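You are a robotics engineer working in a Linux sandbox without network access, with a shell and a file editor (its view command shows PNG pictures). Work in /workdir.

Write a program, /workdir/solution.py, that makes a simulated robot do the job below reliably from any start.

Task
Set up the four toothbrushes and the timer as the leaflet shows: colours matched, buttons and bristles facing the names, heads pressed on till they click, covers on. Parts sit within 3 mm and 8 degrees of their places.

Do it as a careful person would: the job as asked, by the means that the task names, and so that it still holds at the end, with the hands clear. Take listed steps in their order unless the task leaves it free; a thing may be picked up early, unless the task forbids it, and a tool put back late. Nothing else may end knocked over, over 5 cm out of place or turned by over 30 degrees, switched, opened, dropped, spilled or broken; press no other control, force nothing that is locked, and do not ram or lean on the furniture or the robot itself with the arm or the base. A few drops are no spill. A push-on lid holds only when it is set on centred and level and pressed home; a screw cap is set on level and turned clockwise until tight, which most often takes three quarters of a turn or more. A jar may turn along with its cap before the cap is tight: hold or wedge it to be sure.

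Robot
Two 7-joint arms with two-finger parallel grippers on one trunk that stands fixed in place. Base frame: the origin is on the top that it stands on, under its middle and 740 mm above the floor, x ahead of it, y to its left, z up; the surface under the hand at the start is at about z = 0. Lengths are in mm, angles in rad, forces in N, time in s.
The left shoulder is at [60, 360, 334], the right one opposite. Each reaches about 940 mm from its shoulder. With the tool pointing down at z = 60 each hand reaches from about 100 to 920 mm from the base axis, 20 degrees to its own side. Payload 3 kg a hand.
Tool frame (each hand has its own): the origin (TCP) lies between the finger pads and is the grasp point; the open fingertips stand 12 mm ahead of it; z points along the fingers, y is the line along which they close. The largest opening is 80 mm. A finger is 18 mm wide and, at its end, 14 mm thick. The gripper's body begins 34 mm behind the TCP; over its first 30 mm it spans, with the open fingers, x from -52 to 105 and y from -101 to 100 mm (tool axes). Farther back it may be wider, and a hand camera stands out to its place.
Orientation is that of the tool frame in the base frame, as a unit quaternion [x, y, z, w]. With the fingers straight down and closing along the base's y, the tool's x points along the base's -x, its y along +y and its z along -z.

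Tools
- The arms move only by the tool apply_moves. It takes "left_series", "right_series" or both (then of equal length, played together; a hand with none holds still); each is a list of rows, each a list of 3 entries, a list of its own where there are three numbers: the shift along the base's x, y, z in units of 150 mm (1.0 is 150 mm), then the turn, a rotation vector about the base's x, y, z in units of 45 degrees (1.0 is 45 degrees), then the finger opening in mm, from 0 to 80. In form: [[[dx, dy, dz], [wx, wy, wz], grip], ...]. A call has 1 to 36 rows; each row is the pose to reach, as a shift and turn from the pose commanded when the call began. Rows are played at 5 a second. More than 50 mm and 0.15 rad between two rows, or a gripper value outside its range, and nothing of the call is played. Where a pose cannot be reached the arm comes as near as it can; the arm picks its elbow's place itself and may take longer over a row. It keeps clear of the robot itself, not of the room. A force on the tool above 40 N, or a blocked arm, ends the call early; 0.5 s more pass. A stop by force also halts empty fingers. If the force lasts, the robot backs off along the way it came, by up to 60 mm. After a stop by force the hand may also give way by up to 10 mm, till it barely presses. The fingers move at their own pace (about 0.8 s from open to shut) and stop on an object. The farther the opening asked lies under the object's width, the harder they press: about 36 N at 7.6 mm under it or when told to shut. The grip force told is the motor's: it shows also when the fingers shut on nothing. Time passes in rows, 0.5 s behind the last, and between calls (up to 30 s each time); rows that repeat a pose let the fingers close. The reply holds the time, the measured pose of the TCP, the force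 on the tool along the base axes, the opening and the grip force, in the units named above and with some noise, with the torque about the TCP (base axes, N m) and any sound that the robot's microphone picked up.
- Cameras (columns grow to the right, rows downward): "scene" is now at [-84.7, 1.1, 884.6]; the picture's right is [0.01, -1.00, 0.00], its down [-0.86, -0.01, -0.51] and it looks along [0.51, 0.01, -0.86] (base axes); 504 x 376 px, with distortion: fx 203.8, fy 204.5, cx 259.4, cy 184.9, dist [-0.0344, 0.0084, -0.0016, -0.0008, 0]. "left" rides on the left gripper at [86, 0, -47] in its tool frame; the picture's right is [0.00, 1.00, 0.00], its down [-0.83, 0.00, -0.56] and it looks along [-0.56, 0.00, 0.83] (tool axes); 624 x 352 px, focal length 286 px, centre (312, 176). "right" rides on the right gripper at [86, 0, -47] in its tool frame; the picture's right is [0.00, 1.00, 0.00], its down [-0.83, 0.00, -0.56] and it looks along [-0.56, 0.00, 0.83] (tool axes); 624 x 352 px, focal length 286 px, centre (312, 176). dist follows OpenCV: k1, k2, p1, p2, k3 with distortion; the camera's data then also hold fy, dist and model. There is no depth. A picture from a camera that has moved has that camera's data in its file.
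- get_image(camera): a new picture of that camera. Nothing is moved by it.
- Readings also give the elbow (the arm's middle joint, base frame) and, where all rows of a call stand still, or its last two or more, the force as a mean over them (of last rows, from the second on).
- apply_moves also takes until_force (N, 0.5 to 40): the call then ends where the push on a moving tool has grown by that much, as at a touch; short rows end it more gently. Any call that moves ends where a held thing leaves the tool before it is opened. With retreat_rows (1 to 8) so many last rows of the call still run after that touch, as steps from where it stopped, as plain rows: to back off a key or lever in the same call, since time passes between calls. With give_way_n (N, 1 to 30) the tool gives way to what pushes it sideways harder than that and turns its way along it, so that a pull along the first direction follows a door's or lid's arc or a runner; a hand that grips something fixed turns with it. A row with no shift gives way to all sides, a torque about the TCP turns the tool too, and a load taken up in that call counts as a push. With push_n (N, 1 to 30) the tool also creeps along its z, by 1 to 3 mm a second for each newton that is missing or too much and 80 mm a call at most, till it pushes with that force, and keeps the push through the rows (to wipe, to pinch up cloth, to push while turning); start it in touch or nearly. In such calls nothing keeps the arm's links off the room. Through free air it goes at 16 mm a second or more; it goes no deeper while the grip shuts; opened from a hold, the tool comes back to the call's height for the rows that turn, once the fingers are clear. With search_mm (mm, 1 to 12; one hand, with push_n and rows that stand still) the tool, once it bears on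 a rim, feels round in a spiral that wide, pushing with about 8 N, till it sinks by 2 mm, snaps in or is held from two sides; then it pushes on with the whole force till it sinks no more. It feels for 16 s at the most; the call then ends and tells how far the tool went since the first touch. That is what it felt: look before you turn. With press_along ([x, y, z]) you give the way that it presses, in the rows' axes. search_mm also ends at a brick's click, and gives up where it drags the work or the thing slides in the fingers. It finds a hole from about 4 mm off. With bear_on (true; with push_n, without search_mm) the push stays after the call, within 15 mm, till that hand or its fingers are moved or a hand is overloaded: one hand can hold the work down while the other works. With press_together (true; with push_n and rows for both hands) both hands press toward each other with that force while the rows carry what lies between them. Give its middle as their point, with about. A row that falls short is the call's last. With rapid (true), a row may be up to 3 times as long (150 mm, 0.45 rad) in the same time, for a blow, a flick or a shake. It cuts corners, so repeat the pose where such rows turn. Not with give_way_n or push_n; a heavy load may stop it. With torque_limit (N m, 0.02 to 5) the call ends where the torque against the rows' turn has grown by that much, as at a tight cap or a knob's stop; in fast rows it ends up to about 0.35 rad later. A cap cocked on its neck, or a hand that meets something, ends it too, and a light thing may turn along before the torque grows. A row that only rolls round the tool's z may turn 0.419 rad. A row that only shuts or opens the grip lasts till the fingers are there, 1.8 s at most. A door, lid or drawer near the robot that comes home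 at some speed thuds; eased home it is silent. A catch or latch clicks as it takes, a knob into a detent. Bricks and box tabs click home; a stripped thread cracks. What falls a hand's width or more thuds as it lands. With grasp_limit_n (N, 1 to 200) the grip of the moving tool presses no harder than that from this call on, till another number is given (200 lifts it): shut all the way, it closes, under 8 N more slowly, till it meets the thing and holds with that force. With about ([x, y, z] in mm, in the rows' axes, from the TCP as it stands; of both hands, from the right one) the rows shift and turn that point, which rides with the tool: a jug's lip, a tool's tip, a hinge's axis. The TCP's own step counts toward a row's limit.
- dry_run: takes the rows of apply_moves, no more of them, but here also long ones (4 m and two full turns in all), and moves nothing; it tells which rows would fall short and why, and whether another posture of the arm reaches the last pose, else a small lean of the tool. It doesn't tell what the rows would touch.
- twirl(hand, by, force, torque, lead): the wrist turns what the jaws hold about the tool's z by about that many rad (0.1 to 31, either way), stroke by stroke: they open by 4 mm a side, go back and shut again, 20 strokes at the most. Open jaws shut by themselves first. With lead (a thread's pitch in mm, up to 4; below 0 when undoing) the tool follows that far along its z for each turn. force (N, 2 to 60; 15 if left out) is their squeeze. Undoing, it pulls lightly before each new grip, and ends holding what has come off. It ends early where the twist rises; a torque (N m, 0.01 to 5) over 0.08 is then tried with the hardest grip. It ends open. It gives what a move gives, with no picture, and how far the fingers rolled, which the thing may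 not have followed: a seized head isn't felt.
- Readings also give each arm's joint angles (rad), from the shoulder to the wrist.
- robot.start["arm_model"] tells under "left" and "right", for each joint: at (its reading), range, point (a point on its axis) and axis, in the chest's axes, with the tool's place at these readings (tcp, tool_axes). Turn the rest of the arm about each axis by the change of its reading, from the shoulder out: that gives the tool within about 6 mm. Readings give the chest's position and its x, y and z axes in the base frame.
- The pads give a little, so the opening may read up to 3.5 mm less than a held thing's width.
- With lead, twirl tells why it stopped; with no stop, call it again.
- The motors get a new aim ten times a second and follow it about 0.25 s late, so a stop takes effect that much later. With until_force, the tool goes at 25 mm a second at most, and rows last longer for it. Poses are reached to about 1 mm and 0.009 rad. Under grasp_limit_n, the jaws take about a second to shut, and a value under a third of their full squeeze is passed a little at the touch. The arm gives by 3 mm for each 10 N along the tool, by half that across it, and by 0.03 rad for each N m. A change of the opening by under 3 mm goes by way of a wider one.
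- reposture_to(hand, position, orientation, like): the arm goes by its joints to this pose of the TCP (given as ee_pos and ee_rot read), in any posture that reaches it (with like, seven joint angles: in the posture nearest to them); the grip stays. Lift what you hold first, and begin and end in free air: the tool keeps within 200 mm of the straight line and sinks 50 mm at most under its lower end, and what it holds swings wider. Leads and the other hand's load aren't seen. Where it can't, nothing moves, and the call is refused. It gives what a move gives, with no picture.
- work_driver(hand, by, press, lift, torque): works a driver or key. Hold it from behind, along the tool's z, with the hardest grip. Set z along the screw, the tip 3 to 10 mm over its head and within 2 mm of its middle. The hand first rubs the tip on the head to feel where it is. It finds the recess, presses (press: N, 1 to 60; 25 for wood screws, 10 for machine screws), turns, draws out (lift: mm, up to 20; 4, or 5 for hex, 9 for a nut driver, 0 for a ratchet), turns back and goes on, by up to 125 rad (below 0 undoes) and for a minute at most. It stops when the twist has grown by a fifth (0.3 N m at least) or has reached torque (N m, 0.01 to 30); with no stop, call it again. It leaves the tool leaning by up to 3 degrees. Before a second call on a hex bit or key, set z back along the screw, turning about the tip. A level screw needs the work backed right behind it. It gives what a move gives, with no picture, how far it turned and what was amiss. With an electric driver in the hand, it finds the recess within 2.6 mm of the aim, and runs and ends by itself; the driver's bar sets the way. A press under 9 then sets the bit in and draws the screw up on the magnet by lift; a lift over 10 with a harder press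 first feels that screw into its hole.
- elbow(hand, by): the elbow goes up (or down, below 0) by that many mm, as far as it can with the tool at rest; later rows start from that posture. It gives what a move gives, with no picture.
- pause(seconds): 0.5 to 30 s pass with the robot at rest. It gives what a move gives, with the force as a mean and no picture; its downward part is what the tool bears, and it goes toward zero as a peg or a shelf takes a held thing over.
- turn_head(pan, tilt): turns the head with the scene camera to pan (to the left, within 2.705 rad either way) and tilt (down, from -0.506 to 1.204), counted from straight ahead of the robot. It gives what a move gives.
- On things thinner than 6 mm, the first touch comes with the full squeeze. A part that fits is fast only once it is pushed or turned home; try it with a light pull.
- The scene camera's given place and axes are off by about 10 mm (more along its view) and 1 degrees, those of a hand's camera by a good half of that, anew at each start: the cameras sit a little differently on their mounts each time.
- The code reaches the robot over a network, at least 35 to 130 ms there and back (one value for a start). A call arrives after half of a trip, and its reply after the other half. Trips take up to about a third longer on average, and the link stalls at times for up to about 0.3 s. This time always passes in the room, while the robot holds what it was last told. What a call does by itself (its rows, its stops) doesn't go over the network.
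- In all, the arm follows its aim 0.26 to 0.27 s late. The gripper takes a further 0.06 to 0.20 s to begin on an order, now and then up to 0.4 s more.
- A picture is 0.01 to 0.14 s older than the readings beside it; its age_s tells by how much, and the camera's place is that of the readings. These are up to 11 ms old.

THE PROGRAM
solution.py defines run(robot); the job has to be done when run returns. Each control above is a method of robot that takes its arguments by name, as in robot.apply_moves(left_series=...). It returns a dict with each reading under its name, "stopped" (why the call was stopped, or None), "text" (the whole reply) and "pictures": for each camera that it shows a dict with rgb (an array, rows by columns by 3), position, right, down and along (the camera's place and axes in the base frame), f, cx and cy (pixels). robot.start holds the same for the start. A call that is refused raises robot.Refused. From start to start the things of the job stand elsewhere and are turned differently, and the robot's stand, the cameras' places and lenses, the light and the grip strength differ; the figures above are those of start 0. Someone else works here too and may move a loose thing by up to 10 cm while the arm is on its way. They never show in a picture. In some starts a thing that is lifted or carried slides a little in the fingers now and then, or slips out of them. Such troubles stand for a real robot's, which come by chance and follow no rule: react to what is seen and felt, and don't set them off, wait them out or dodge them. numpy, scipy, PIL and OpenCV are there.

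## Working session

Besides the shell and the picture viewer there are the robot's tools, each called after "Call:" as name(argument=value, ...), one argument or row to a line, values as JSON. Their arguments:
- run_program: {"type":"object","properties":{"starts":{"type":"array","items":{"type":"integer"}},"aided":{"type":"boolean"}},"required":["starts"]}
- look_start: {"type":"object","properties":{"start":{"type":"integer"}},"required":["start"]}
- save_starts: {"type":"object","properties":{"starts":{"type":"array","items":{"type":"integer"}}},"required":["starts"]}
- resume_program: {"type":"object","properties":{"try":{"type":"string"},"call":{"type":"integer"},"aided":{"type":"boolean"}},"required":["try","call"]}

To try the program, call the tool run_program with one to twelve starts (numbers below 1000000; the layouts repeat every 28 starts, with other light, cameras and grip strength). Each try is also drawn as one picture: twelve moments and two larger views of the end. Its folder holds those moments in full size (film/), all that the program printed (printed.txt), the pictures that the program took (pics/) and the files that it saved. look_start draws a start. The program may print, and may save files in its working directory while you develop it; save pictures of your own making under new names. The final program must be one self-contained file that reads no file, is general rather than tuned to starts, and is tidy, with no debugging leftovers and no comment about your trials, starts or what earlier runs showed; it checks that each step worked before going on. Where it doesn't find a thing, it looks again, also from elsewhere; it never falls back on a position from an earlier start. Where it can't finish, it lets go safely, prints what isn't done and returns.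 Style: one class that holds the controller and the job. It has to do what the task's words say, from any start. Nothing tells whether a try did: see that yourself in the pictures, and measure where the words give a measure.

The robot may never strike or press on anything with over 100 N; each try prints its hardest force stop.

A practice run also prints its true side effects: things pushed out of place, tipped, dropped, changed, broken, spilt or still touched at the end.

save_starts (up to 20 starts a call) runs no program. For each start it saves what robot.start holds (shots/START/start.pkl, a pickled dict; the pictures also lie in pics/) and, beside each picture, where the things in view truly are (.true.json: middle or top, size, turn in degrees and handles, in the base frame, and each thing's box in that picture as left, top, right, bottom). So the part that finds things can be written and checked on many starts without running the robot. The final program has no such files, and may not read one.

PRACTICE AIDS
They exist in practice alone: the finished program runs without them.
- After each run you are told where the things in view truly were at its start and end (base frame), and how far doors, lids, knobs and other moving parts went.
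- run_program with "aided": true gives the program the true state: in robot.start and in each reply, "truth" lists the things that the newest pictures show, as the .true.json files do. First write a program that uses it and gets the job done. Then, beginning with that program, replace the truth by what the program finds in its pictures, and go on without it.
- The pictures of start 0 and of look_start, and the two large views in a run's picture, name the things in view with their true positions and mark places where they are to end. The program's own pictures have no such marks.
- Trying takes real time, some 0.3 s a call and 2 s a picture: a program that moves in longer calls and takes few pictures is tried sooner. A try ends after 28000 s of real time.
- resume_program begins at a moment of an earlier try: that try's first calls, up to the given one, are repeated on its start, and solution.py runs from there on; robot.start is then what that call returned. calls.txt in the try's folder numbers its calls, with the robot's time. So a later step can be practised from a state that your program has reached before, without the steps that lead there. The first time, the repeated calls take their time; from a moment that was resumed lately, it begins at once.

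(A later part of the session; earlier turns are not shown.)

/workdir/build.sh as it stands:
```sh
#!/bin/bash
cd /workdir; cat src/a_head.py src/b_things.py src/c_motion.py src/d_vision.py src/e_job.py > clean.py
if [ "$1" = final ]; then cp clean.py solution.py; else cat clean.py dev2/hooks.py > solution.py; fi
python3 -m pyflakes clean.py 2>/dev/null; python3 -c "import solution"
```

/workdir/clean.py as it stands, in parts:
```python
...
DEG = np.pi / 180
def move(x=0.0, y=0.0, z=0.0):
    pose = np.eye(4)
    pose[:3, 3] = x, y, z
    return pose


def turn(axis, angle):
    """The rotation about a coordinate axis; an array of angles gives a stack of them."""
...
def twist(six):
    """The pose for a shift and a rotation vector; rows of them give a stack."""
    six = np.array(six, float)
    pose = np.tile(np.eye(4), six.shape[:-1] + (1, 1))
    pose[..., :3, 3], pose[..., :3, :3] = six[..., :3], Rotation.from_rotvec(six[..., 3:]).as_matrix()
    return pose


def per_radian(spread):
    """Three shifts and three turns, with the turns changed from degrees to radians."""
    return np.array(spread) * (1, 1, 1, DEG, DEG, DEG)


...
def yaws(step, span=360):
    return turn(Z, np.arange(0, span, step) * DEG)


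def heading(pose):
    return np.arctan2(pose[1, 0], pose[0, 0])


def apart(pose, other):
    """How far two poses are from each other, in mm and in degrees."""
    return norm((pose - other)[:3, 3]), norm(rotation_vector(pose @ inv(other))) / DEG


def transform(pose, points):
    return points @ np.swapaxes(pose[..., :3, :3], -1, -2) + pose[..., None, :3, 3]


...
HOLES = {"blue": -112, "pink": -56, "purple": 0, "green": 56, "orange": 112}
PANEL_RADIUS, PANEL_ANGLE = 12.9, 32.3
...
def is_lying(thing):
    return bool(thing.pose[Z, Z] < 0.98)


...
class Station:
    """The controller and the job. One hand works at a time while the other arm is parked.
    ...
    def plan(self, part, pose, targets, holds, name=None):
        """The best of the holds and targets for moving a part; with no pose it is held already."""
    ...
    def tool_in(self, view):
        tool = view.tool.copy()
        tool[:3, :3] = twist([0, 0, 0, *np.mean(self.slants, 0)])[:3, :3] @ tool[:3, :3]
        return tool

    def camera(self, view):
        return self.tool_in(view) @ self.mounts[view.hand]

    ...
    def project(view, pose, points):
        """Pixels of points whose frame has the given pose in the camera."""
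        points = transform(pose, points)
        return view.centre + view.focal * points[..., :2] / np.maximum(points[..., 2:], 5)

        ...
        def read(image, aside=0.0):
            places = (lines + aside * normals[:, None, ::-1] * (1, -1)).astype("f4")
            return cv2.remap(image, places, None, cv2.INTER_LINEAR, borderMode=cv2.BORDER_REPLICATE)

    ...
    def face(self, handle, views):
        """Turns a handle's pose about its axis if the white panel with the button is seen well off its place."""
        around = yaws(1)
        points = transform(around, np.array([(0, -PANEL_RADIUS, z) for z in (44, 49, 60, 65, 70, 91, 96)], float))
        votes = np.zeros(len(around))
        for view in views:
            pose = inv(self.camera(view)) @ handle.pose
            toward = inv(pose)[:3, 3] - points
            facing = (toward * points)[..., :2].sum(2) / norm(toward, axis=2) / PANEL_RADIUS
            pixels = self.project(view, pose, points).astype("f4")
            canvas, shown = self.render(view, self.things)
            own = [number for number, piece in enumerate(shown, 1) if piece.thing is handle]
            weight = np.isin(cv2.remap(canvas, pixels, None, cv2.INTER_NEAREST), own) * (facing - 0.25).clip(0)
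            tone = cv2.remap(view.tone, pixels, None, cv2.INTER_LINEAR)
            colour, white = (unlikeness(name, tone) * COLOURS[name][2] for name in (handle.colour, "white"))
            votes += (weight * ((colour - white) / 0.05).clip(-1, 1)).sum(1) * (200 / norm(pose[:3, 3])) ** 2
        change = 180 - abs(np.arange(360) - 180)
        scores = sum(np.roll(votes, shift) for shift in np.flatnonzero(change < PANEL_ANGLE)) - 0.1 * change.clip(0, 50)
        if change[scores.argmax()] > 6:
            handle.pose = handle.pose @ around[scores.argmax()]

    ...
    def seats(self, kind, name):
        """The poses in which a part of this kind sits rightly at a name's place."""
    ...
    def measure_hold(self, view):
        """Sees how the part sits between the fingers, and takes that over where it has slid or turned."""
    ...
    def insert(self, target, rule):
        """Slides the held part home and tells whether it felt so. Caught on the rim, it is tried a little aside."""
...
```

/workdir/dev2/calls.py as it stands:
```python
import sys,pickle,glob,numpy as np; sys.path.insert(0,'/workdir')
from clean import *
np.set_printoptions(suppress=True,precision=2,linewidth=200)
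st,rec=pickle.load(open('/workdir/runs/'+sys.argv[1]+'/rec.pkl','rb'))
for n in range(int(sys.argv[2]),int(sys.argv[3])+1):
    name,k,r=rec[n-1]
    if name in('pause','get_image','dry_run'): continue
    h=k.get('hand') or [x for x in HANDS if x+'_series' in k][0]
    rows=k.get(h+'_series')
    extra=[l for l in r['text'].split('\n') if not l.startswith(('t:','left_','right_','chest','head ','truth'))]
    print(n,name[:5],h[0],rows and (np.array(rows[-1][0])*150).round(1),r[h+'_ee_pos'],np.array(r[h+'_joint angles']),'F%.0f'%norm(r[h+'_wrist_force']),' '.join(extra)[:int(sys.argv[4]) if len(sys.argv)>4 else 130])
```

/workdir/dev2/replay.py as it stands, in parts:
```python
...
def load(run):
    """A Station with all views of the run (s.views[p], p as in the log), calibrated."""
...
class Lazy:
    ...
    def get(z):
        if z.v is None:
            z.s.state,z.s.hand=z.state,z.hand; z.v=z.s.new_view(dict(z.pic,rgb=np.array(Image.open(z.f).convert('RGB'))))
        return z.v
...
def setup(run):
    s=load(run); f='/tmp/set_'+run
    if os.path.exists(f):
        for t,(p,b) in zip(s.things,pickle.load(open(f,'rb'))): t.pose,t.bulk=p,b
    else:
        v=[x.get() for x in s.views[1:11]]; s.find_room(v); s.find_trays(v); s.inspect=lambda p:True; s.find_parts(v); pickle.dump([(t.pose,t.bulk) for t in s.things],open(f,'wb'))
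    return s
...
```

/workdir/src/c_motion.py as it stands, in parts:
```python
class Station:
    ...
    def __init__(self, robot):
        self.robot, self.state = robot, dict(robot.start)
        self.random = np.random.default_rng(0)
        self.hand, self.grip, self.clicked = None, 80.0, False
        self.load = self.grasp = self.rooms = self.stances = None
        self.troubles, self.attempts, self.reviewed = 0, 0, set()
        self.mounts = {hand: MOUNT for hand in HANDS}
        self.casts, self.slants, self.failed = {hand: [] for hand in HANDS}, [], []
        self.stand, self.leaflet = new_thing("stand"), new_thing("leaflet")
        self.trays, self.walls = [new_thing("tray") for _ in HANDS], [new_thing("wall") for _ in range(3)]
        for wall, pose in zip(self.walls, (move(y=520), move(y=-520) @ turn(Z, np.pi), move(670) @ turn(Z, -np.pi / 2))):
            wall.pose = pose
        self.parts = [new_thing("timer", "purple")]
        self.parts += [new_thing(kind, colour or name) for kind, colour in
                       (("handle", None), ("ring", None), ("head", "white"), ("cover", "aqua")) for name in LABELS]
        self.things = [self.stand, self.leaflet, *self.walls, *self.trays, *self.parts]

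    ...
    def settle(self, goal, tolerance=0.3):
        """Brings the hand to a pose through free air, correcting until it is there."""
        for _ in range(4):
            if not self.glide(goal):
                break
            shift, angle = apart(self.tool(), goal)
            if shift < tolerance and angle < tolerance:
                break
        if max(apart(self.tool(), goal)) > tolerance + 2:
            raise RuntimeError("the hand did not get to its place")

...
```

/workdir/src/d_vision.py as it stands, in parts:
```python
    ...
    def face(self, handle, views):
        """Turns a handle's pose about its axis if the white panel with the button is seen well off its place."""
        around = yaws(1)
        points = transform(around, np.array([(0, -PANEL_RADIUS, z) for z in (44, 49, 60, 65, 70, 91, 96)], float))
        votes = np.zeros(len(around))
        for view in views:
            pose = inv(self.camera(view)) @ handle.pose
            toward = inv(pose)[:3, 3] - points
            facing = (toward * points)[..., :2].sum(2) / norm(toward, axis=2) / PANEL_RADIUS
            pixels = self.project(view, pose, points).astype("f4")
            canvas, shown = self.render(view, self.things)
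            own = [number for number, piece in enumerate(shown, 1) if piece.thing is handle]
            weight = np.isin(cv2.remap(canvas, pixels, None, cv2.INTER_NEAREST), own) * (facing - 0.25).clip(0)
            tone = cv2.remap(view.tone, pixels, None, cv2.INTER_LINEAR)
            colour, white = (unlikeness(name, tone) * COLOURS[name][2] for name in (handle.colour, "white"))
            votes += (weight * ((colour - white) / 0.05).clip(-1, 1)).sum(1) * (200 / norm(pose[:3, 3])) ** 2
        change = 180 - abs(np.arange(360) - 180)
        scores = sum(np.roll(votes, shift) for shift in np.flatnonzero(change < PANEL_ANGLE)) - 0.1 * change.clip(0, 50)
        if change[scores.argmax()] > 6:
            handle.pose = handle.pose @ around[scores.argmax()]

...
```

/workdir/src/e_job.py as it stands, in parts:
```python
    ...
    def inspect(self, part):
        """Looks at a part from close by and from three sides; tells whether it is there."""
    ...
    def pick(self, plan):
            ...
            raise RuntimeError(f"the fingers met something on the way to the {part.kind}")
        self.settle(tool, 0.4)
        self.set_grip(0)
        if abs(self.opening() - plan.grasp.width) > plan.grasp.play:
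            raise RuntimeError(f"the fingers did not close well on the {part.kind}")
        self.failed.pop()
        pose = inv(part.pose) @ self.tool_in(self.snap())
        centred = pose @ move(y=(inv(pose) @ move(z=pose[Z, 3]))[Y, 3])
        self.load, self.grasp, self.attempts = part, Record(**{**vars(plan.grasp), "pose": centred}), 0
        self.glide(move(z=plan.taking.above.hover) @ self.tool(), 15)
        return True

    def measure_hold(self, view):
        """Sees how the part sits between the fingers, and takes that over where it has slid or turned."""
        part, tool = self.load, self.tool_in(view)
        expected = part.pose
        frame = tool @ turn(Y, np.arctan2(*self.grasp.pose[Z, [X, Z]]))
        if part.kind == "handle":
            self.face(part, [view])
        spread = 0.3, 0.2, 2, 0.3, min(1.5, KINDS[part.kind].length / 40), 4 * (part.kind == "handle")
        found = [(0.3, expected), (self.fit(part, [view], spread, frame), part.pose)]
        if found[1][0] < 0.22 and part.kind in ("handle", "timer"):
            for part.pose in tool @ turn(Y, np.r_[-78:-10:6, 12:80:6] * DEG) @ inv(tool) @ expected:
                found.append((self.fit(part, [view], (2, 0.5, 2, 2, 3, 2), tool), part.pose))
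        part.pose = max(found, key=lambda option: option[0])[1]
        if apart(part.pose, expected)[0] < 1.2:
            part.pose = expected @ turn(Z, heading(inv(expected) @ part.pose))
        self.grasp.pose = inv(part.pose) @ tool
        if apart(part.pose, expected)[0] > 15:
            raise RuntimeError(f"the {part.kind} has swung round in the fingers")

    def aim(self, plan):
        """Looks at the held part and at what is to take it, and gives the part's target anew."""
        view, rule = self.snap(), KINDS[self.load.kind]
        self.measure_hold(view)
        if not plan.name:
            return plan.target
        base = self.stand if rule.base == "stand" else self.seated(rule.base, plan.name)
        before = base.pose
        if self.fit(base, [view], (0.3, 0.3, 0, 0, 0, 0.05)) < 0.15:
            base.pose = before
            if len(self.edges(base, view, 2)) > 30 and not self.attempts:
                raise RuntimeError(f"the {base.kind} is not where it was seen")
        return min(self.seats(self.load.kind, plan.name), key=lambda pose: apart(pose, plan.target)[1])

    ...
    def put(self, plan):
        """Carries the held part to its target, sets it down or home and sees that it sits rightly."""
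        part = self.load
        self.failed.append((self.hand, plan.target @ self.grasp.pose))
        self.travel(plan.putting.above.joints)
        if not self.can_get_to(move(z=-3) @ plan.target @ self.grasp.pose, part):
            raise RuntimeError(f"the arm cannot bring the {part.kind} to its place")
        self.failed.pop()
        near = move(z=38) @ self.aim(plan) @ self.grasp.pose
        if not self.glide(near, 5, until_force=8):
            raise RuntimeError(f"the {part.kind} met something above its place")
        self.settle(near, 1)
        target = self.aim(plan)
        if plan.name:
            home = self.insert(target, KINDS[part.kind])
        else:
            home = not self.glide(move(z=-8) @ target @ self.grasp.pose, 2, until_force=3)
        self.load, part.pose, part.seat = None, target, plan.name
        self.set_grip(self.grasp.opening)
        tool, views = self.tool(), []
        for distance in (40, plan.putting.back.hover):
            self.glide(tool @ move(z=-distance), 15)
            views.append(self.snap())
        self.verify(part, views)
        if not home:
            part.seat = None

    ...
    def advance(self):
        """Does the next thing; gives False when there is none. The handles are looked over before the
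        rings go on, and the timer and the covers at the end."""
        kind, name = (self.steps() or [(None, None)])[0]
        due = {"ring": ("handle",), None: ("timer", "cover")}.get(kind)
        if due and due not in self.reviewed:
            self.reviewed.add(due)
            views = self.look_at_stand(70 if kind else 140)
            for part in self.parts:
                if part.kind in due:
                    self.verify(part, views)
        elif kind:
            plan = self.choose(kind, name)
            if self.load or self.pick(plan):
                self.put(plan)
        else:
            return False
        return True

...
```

View /tmp/a.png

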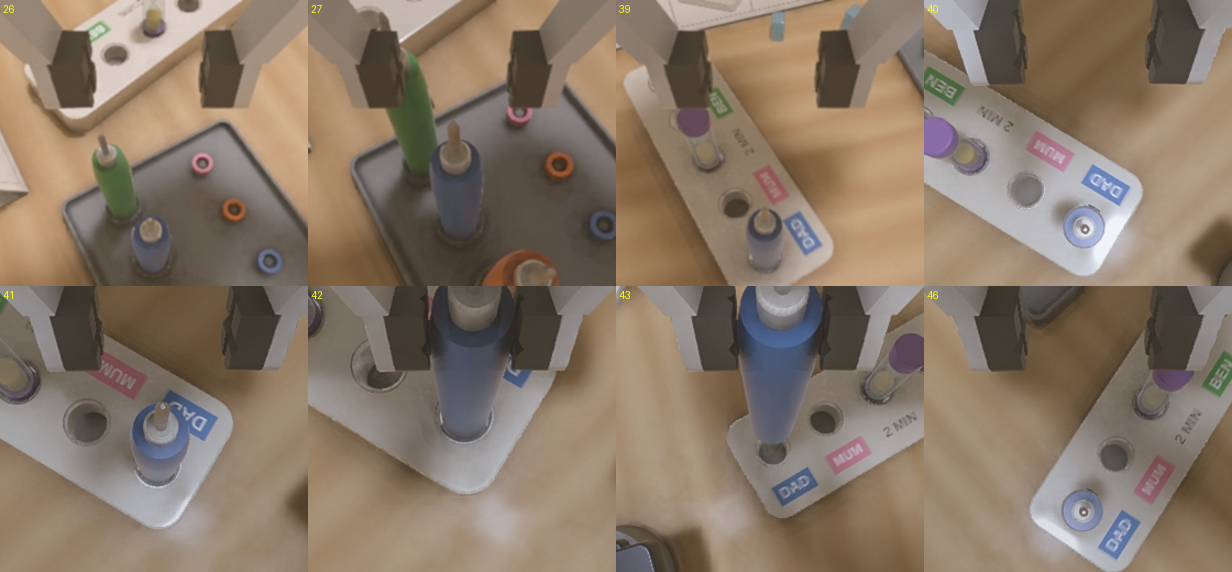

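```bash
cd /workdir && grep -n 'STEP' runs/034_start6076/log.txt | cut -d' ' -f2,3 | tr '\n' ';' | cut -c1-260; echo; cat > /tmp/t7.py <<'E'
import sys,re; sys.path.insert(0,'/workdir/dev2')
from replay import *
s=setup('034_start6076'); s.hand='left'
part=[q for q in s.parts if q.kind=='handle' and q.colour=='blue'][0]
pose=twist(per_radian([406.6,321.7,4,0,0,-89.5])); g=inv(pose)@s.tool_in(s.views[28].get()); f=s.fit
def fit(*a):
    r=f(*a); print('%.2f/%.0f'%(r,apart(e,part.pose)[0]),end=' '); return r
s.fit=fit
for p in (29,30,36,37):
    v=s.views[p].get(); s.load=part; s.grasp=Record(pose=g); part.pose=e=s.tool_in(v)@inv(g)
    try: s.measure_hold(v)
    except RuntimeError as x: print(x)
    print('->',p,apart(e,part.pose))
s.load=None; s.fit=f
for p in (38,39):
    v=s.views[p].get(); part.pose=twist(per_radian([173,71.7,8,0,0,13])); pose=inv(s.camera(v))@part.pose
    pts=transform(yaws(20),np.array([(0,-PANEL_RADIUS,z) for z in (44,65,96)],float)); tw=inv(pose)[:3,3]-pts
    fa=(tw*pts)[...,:2].sum(2)/norm(tw,axis=2)/PANEL_RADIUS; px=s.project(v,pose,pts).astype('f4')
    t=cv2.remap(v.tone,px,None,cv2.INTER_LINEAR); im=cv2.remap(v.image,px,None,cv2.INTER_LINEAR)
    for k in range(18):
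        if fa[k].max()>.2: print(p,k*20,fa[k],t[k,:,:2].ravel(),im[k].mean(1).round())
E
python3 /tmp/t7.py
```

```text
timer purple;handle blue;handle blue;handle blue;handle pink;handle pink;handle green;handle orange;ring blue;handle blue;ring blue;ring pink;ring green;ring orange;head blue;head pink;head green;head orange;cover blue;cover pink;cover green;cover orange;end e

0.14/1 0.20/152 0.18/142 0.09/127 0.08/118 0.14/104 0.12/97 0.17/87 0.20/75 0.21/61 0.20/52 0.25/25 0.28/19 0.29/20 0.26/31 0.21/38 0.20/44 0.15/72 0.11/88 0.10/98 0.12/110 0.13/123 0.09/132 0.10/142 0.10/153 -> 29 (np.float64(0.0), np.float64(2.329072660611246e-17))
0.16/1 0.18/152 0.16/142 0.16/133 0.13/122 0.12/104 0.11/98 0.15/87 0.17/72 0.20/63 0.21/56 0.25/22 0.27/18 0.28/23 0.27/29 0.22/35 0.17/51 0.14/73 0.10/87 0.09/99 0.10/104 0.11/117 0.07/132 0.09/141 0.08/150 -> 30 (np.float64(0.0), np.float64(5.641337584524985e-16))
0.16/3 0.20/154 0.20/144 0.09/129 0.15/121 0.14/103 0.12/98 0.14/89 0.21/76 0.21/65 0.19/55 0.25/24 0.29/18 0.32/25 0.31/28 0.29/33 0.18/55 0.15/72 0.11/85 0.10/98 0.12/107 0.13/120 0.09/131 0.12/142 0.11/151 the handle has swung round in the fingers
-> 36 (np.float64(24.816684630003888), np.float64(11.928802917809204))
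0.14/3 0.18/155 0.13/142 0.09/126 0.10/118 0.06/106 0.08/89 0.13/89 0.17/73 0.18/64 0.17/56 0.24/22 0.26/13 0.28/25 0.27/28 0.27/30 0.17/57 0.15/71 0.10/86 0.09/98 0.09/103 0.14/126 0.09/133 0.09/142 0.08/150 -> 37 (np.float64(0.0), np.float64(1.50127749705485e-15))
38 200 [0.2  0.22 0.26] [ 0.05  0.02  0.03 -0.03  0.01 -0.08] [91. 94. 91.]
38 220 [0.26 0.29 0.34] [ 0.04 -0.01  0.02 -0.05  0.01 -0.05] [87. 88. 84.]
38 240 [0.28 0.31 0.38] [ 0.01 -0.    0.01 -0.05 -0.01 -0.06] [85. 87. 86.]
38 260 [0.26 0.29 0.35] [ 0.01 -0.01  0.01 -0.05  0.01 -0.05] [89. 92. 88.]
38 280 [0.2  0.23 0.27] [ 0.04 -0.01  0.03 -0.03  0.04 -0.05] [ 91.  99. 102.]
```

```bash
cd /workdir && python3 - <<'E'
def sub(f,a,b):
    s=open(f).read(); assert s.count(a)==1,(f,a,s.count(a)); open(f,'w').write(s.replace(a,b))
s=open('src/e_job.py').read()
a=s.index('        found = [(0.3, expected), (self.fit(part, [view], spread, frame), part.pose)]'); b=s.index('    def aim(self, plan):')
s=s[:a]+'''        support = self.fit(part, [view], spread, frame)
        if support < 0.22 and self.grasp.levered:
            self.check_swing(view, expected)
        if support < 0.3:
            part.pose = expected
        elif apart(part.pose, expected)[0] < 1.2:
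            part.pose = expected @ turn(Z, heading(inv(expected) @ part.pose))
        self.grasp.pose = inv(part.pose) @ tool

    def check_swing(self, view, expected):
        """Sees whether a long part that was taken up lying has swung round between the fingers."""
        part, tool, found = self.load, self.tool_in(view), [(0.3, expected)]
        for part.pose in tool @ turn(Y, np.arange(-78, 80, 6) * DEG) @ inv(tool) @ expected:
            found.append((self.fit(part, [view], (2, 0.5, 2, 2, 3, 2), tool), part.pose))
        part.pose = max(found, key=lambda option: option[0])[1]
        if apart(part.pose, expected)[0] > 15:
            self.grasp.pose = inv(part.pose) @ tool
            raise RuntimeError(f"the {part.kind} has swung round in the fingers")

'''+s[b:]
open('src/e_job.py','w').write(s)
sub('src/e_job.py','''        self.load, self.grasp, self.attempts = part, Record(**{**vars(plan.grasp), "pose": centred}), 0
''','''        self.load, self.grasp, self.attempts = part, Record(**{**vars(plan.grasp), "pose": centred}), 0
        self.grasp.levered = is_lying(part) and part.kind in ("handle", "timer")
''')
E
./build.sh; cat > /tmp/t8.py <<'E'
import sys,re,inspect,textwrap,collections; sys.path.insert(0,'/workdir/dev2')
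from replay import *
src=textwrap.dedent(inspect.getsource(Station.face)); F={}
for th in (.25,.35,.42):
    d=dict(vars(M)); exec(src.replace('facing - 0.25','facing - %s'%th),d); F[th]=d['face']
C=collections.defaultdict(lambda:np.zeros(4,int))
for run in sys.argv[1:]:
    s=load('034_start'+run); step=None; last={}
    for n,l in enumerate(s.log):
        w=l.split()
        if w[:1]==['STEP']: step=w[1]; picked=False
        if w[2:3]==['refine'] and w[3].startswith('handle') and step:
            p=int(w[1][1:]); part=[q for q in s.parts if q.kind=='handle' and q.colour==w[3][7:]][0]
            pose=twist(per_radian(np.array(l.split('[')[1].split(']')[0].split(),float)))
            if float(w[6])<.3: continue
            if abs(pose[Z,3]-8)<.5: pose=s.stand.pose@move(HOLES[part.colour],10.5,8) if 0 else move(*pose[:3,3])@turn(Z,heading(s.stand.pose))
            if run=='6076' and part.colour=='blue' and p>39: continue
            what='review' if step=='ring' else 'verify' if picked else 'pick'; ps=range(p-3,p+1) if step=='ring' else (p-1,p) if picked or last.get('p')==p-1 else (p,)
            last=dict(p=p,part=part,pose=pose)
        elif w[2:3]==['hold'] and step=='handle':
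            p=int(w[1][1:]); part=last['part']; what='hold'; ps=(p,); picked=True
            if run=='6076' and part.colour=='blue' and p>39: continue
            pose=s.tool_in(s.views[p].get())@inv(s.tool_in(s.views[last['p']+1].get()))@last['pose']
        else: continue
        v=[s.views[p].get() for p in ps]
        for th,f in F.items():
            part.pose=pose; f(s,part,v); bad=apart(part.pose,pose)[1]>6; C[what,th][:2]+=1,bad
            if bad: print(run,what,p,part.colour,th,round(apart(part.pose,pose)[1]))
            for a in (60,-60,180):
                part.pose=pose@turn(Z,a*DEG); f(s,part,v); C[what,th][2:]+=1,apart(part.pose,pose)[1]<12
        part.pose=None
    del s
for k in sorted(C): print(k,C[k])
E
python3 /tmp/t8.py 6087 6017 6070 6085 6040 6076 6069 6098 6025 6013
```

```text
6087 review 57 orange 0.42 115
6017 review 57 blue 0.35 114
6017 review 57 blue 0.42 110
6070 review 60 green 0.35 93
6070 review 60 green 0.42 92
6070 review 60 orange 0.25 94
6070 review 60 orange 0.35 88
6070 review 60 orange 0.42 87
6085 hold 51 orange 0.35 122
6085 hold 51 orange 0.42 122
6085 verify 53 orange 0.25 95
6085 verify 53 orange 0.35 95
6085 verify 53 orange 0.42 95
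6085 review 57 orange 0.35 103
6085 review 57 orange 0.42 98
6040 review 64 blue 0.25 8
6040 review 64 blue 0.35 80
6040 review 64 blue 0.42 80
6076 hold 29 blue 0.25 119
6076 hold 30 blue 0.25 112
6076 hold 30 blue 0.35 109
6076 hold 36 blue 0.25 138
6076 hold 37 blue 0.25 111
6076 verify 39 blue 0.25 118
6076 review 78 orange 0.25 113
6076 review 78 orange 0.35 112
6076 review 78 orange 0.42 109
6076 hold 82 orange 0.25 79
6076 hold 82 orange 0.35 81
6076 hold 82 orange 0.42 82
6076 hold 83 orange 0.25 98
6076 hold 83 orange 0.35 98
6076 hold 83 orange 0.42 97
6098 review 57 green 0.35 93
6098 review 57 green 0.42 93
6098 review 57 orange 0.25 94
6098 review 57 orange 0.35 93
6098 review 57 orange 0.42 92
6013 pick 33 pink 0.25 15
('hold', 0.25) [ 86   6 258 156]
('hold', 0.35) [ 86   4 258  59]
('hold', 0.42) [ 86   3 258  35]
('pick', 0.25) [ 83   1 249  34]
('pick', 0.35) [ 83   0 249  30]
('pick', 0.42) [ 83   0 249  28]
('review', 0.25) [ 39   4 117 102]
('review', 0.35) [ 39   8 117  83]
('review', 0.42) [ 39   9 117  73]
('verify', 0.25) [ 40   2 120  16]
('verify', 0.35) [ 40   1 120  13]
('verify', 0.42) [ 40   1 120  13]
```

```bash
cd /workdir && python3 - <<'E'
s=open('/tmp/t8.py').read()
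s=s.replace("for th in (.25,.35,.42):","for th in (0,.06,.09,.12):").replace("src.replace('facing - 0.25','facing - %s'%th)","src.replace('(colour - white)','(colour - white - %s)'%th)")
s=s.replace("        v=[s.views[p].get() for p in ps]","        v=[s.views[p].get() for p in ps]\n        if what=='review':\n            for q in s.parts[:5]: q.pose=s.seats(q.kind,q.colour)[0]")
s=s.replace("        part.pose=None\n","        for q in s.parts: q.pose=None\n").replace("if run=='6076' and part.colour=='blue' and p>39: continue","if run=='6076' and (part.colour=='blue' and p>39 or p>78): continue")
open('/tmp/t8.py','w').write(s)
E
python3 /tmp/t8.py 6087 6017 6070 6085 6040 6076 6069 6098 6025 6013
```

```text
6087 hold 29 blue 0.09 7
6087 hold 29 blue 0.12 8
6087 hold 30 blue 0.09 7
6087 hold 30 blue 0.12 8
6087 hold 50 orange 0.12 7
6087 review 57 orange 0.12 8
6070 pick 43 green 0.12 7
6085 verify 53 orange 0 95
6085 verify 53 orange 0.06 93
6085 verify 53 orange 0.09 92
6085 verify 53 orange 0.12 101
6040 review 64 orange 0.06 7
6040 review 64 orange 0.09 8
6040 review 64 orange 0.12 9
6076 hold 29 blue 0 119
6076 hold 30 blue 0 112
6076 hold 36 blue 0 138
6076 hold 37 blue 0 111
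6076 verify 39 blue 0 118
6076 review 78 orange 0.09 7
6076 review 78 orange 0.12 8
6069 pick 40 green 0.06 7
6069 pick 40 green 0.09 7
6069 pick 40 green 0.12 7
6098 hold 36 pink 0.12 7
6098 hold 37 pink 0.12 7
6098 pick 40 green 0.09 7
6098 pick 40 green 0.12 7
6098 review 57 orange 0.12 7
6013 pick 33 pink 0 15
6013 pick 40 green 0.12 7
6013 review 74 pink 0.12 7
('hold', 0) [ 84   4 252 156]
('hold', 0.06) [ 84   0 252 156]
('hold', 0.09) [ 84   2 252 156]
('hold', 0.12) [ 84   5 252 152]
('pick', 0) [ 83   1 249  34]
('pick', 0.06) [ 83   1 249  35]
('pick', 0.09) [ 83   2 249  33]
('pick', 0.12) [ 83   4 249  34]
('review', 0) [ 39   0 117 117]
('review', 0.06) [ 39   1 117 117]
('review', 0.09) [ 39   2 117 117]
('review', 0.12) [ 39   5 117 116]
('verify', 0) [ 40   2 120  16]
('verify', 0.06) [ 40   1 120  16]
('verify', 0.09) [ 40   1 120  16]
('verify', 0.12) [ 40   1 120  16]
```

```bash
cd /workdir && python3 - <<'E'
def sub(f,a,b):
    s=open(f).read(); assert s.count(a)==1,(f,a,s.count(a)); open(f,'w').write(s.replace(a,b))
sub('src/d_vision.py','((colour - white) / 0.05).clip(-1, 1)','((colour - white - 0.06) / 0.05).clip(-1, 1)')
s=open('src/e_job.py').read()
a=s.index('        support = self.fit(part, [view], spread, frame)'); b=s.index('    def aim(self, plan):')
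s=s[:a]+'''        support = self.fit(part, [view], spread, frame)
        if support < 0.3:
            part.pose = self.find_swung(view, expected) if support < 0.22 and self.grasp.levered else expected
        elif apart(part.pose, expected)[0] < 1.2:
            part.pose = expected @ turn(Z, heading(inv(expected) @ part.pose))
        self.grasp.pose = inv(part.pose) @ tool
        if apart(part.pose, expected)[1] > 20:
            raise RuntimeError(f"the {part.kind} sits turned in the fingers")

    def find_swung(self, view, expected):
        """The pose of a long part that was taken up lying, if it has swung round between the fingers."""
        part, tool, found = self.load, self.tool_in(view), [(0.3, expected)]
        for part.pose in tool @ turn(Y, np.arange(-78, 80, 6) * DEG) @ inv(tool) @ expected:
            found.append((self.fit(part, [view], (2, 0.5, 2, 2, 3, 2), tool), part.pose))
        pose = max(found, key=lambda option: option[0])[1]
        return pose if apart(pose, expected)[1] > 8 else expected

'''+s[b:]
open('src/e_job.py','w').write(s)
sub('src/c_motion.py','self.troubles, self.attempts, self.reviewed = 0, 0, set()','self.troubles, self.attempts, self.reviews, self.unreviewed = 0, 0, 0, set()')
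sub('src/e_job.py','''        due = {"ring": ("handle",), None: ("timer", "cover")}.get(kind)
        if due and due not in self.reviewed:
            self.reviewed.add(due)
''','''        due = {"ring": {"handle"}, None: {"timer", "cover"}}.get(kind, set()) & self.unreviewed
        if due and self.reviews < (6 if kind is None else 3):
            self.reviews, self.unreviewed = self.reviews + 1, self.unreviewed - due
''')
sub('src/e_job.py','''        self.load, part.pose, part.seat = None, target, plan.name
''','''        self.load, part.pose, part.seat = None, target, plan.name
        self.unreviewed.add(part.kind)
''')
E
./build.sh;  python3 dev2/calls.py 034_start6076 364 376 200 | sed 's/left joints allow.*\]//' | cut -c1-200; grep -c 'did not get' runs/0{25,26,34}*/log.txt | grep -v ':0'
```

```text
364 apply l [  0.6  -0.1 -71.9] [228.0, 85.0, 165.3] [ 0.85 -0.28  0.11  2.84  0.33  0.77 -2.5 ] F2 
365 apply l [-0.6  0.  -0.4] [227.7, 84.9, 164.2] [ 0.85 -0.28  0.11  2.84  0.33  0.76 -2.51] F1 
368 apply l [ -0.1   0.2 -11. ] [227.8, 84.9, 152.5] [ 0.85 -0.24  0.12  2.85  0.34  0.72 -2.51] F1 
369 apply l [-0.3  0.4  0.4] [226.7, 85.0, 153.1] [ 0.85 -0.24  0.12  2.85  0.35  0.72 -2.51] F2 
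370 apply l [ 0.8  0.3 -0.2] [226.4, 86.4, 152.6] [ 0.85 -0.25  0.12  2.85  0.35  0.72 -2.51] F2 
371 apply l [ 1.1 -1.1  0.3] [228.7, 85.8, 153.5] [ 0.85 -0.24  0.12  2.84  0.33  0.73 -2.51] F1 
372 apply l [-1.2 -0.5 -0.6] [226.8, 82.7, 152.9] [ 0.86 -0.24  0.12  2.85  0.35  0.72 -2.51] F2 
373 apply l [ 0.  0. 65.] [226.3, 83.4, 218.1] [ 0.84 -0.43  0.11  2.8   0.29  0.95 -2.45] F2 
374 repos l None [226.1, 83.7, 250.2] [ 0.84 -0.5   0.1   2.77  0.28  1.06 -2.43] F1 
375 repos l None [343.1, 212.3, 289.2] [ 0.34 -0.53  0.06  2.67  0.17  1.23 -1.12] F1 
376 repos l None [371.3, 390.1, 330.5] [-0.1  -0.56 -0.03  2.58  0.05  1.4   0.2 ] F2 
runs/025_start3043/log.txt:12
runs/034_start6076/log.txt:1
```

```bash
cd /workdir && python3 - <<'E'
def sub(f,a,b):
    s=open(f).read(); assert s.count(a)==1,(f,a,s.count(a)); open(f,'w').write(s.replace(a,b))
sub('src/c_motion.py','self.reviews, self.unreviewed = 0, 0, 0, set()','self.reviews, self.unreviewed = 0, 0, [], set()')
sub('src/c_motion.py','> tolerance + 2:','> tolerance + 3:')
sub('src/e_job.py','''        if due and self.reviews < (6 if kind is None else 3):
            self.reviews, self.unreviewed = self.reviews + 1, self.unreviewed - due
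''','''        if due and self.reviews.count(kind) < 3:
            self.reviews.append(kind)
            self.unreviewed -= due
''')
E
./build.sh && cat dev2/drops.py >> solution.py
```

```text
(no output)
```

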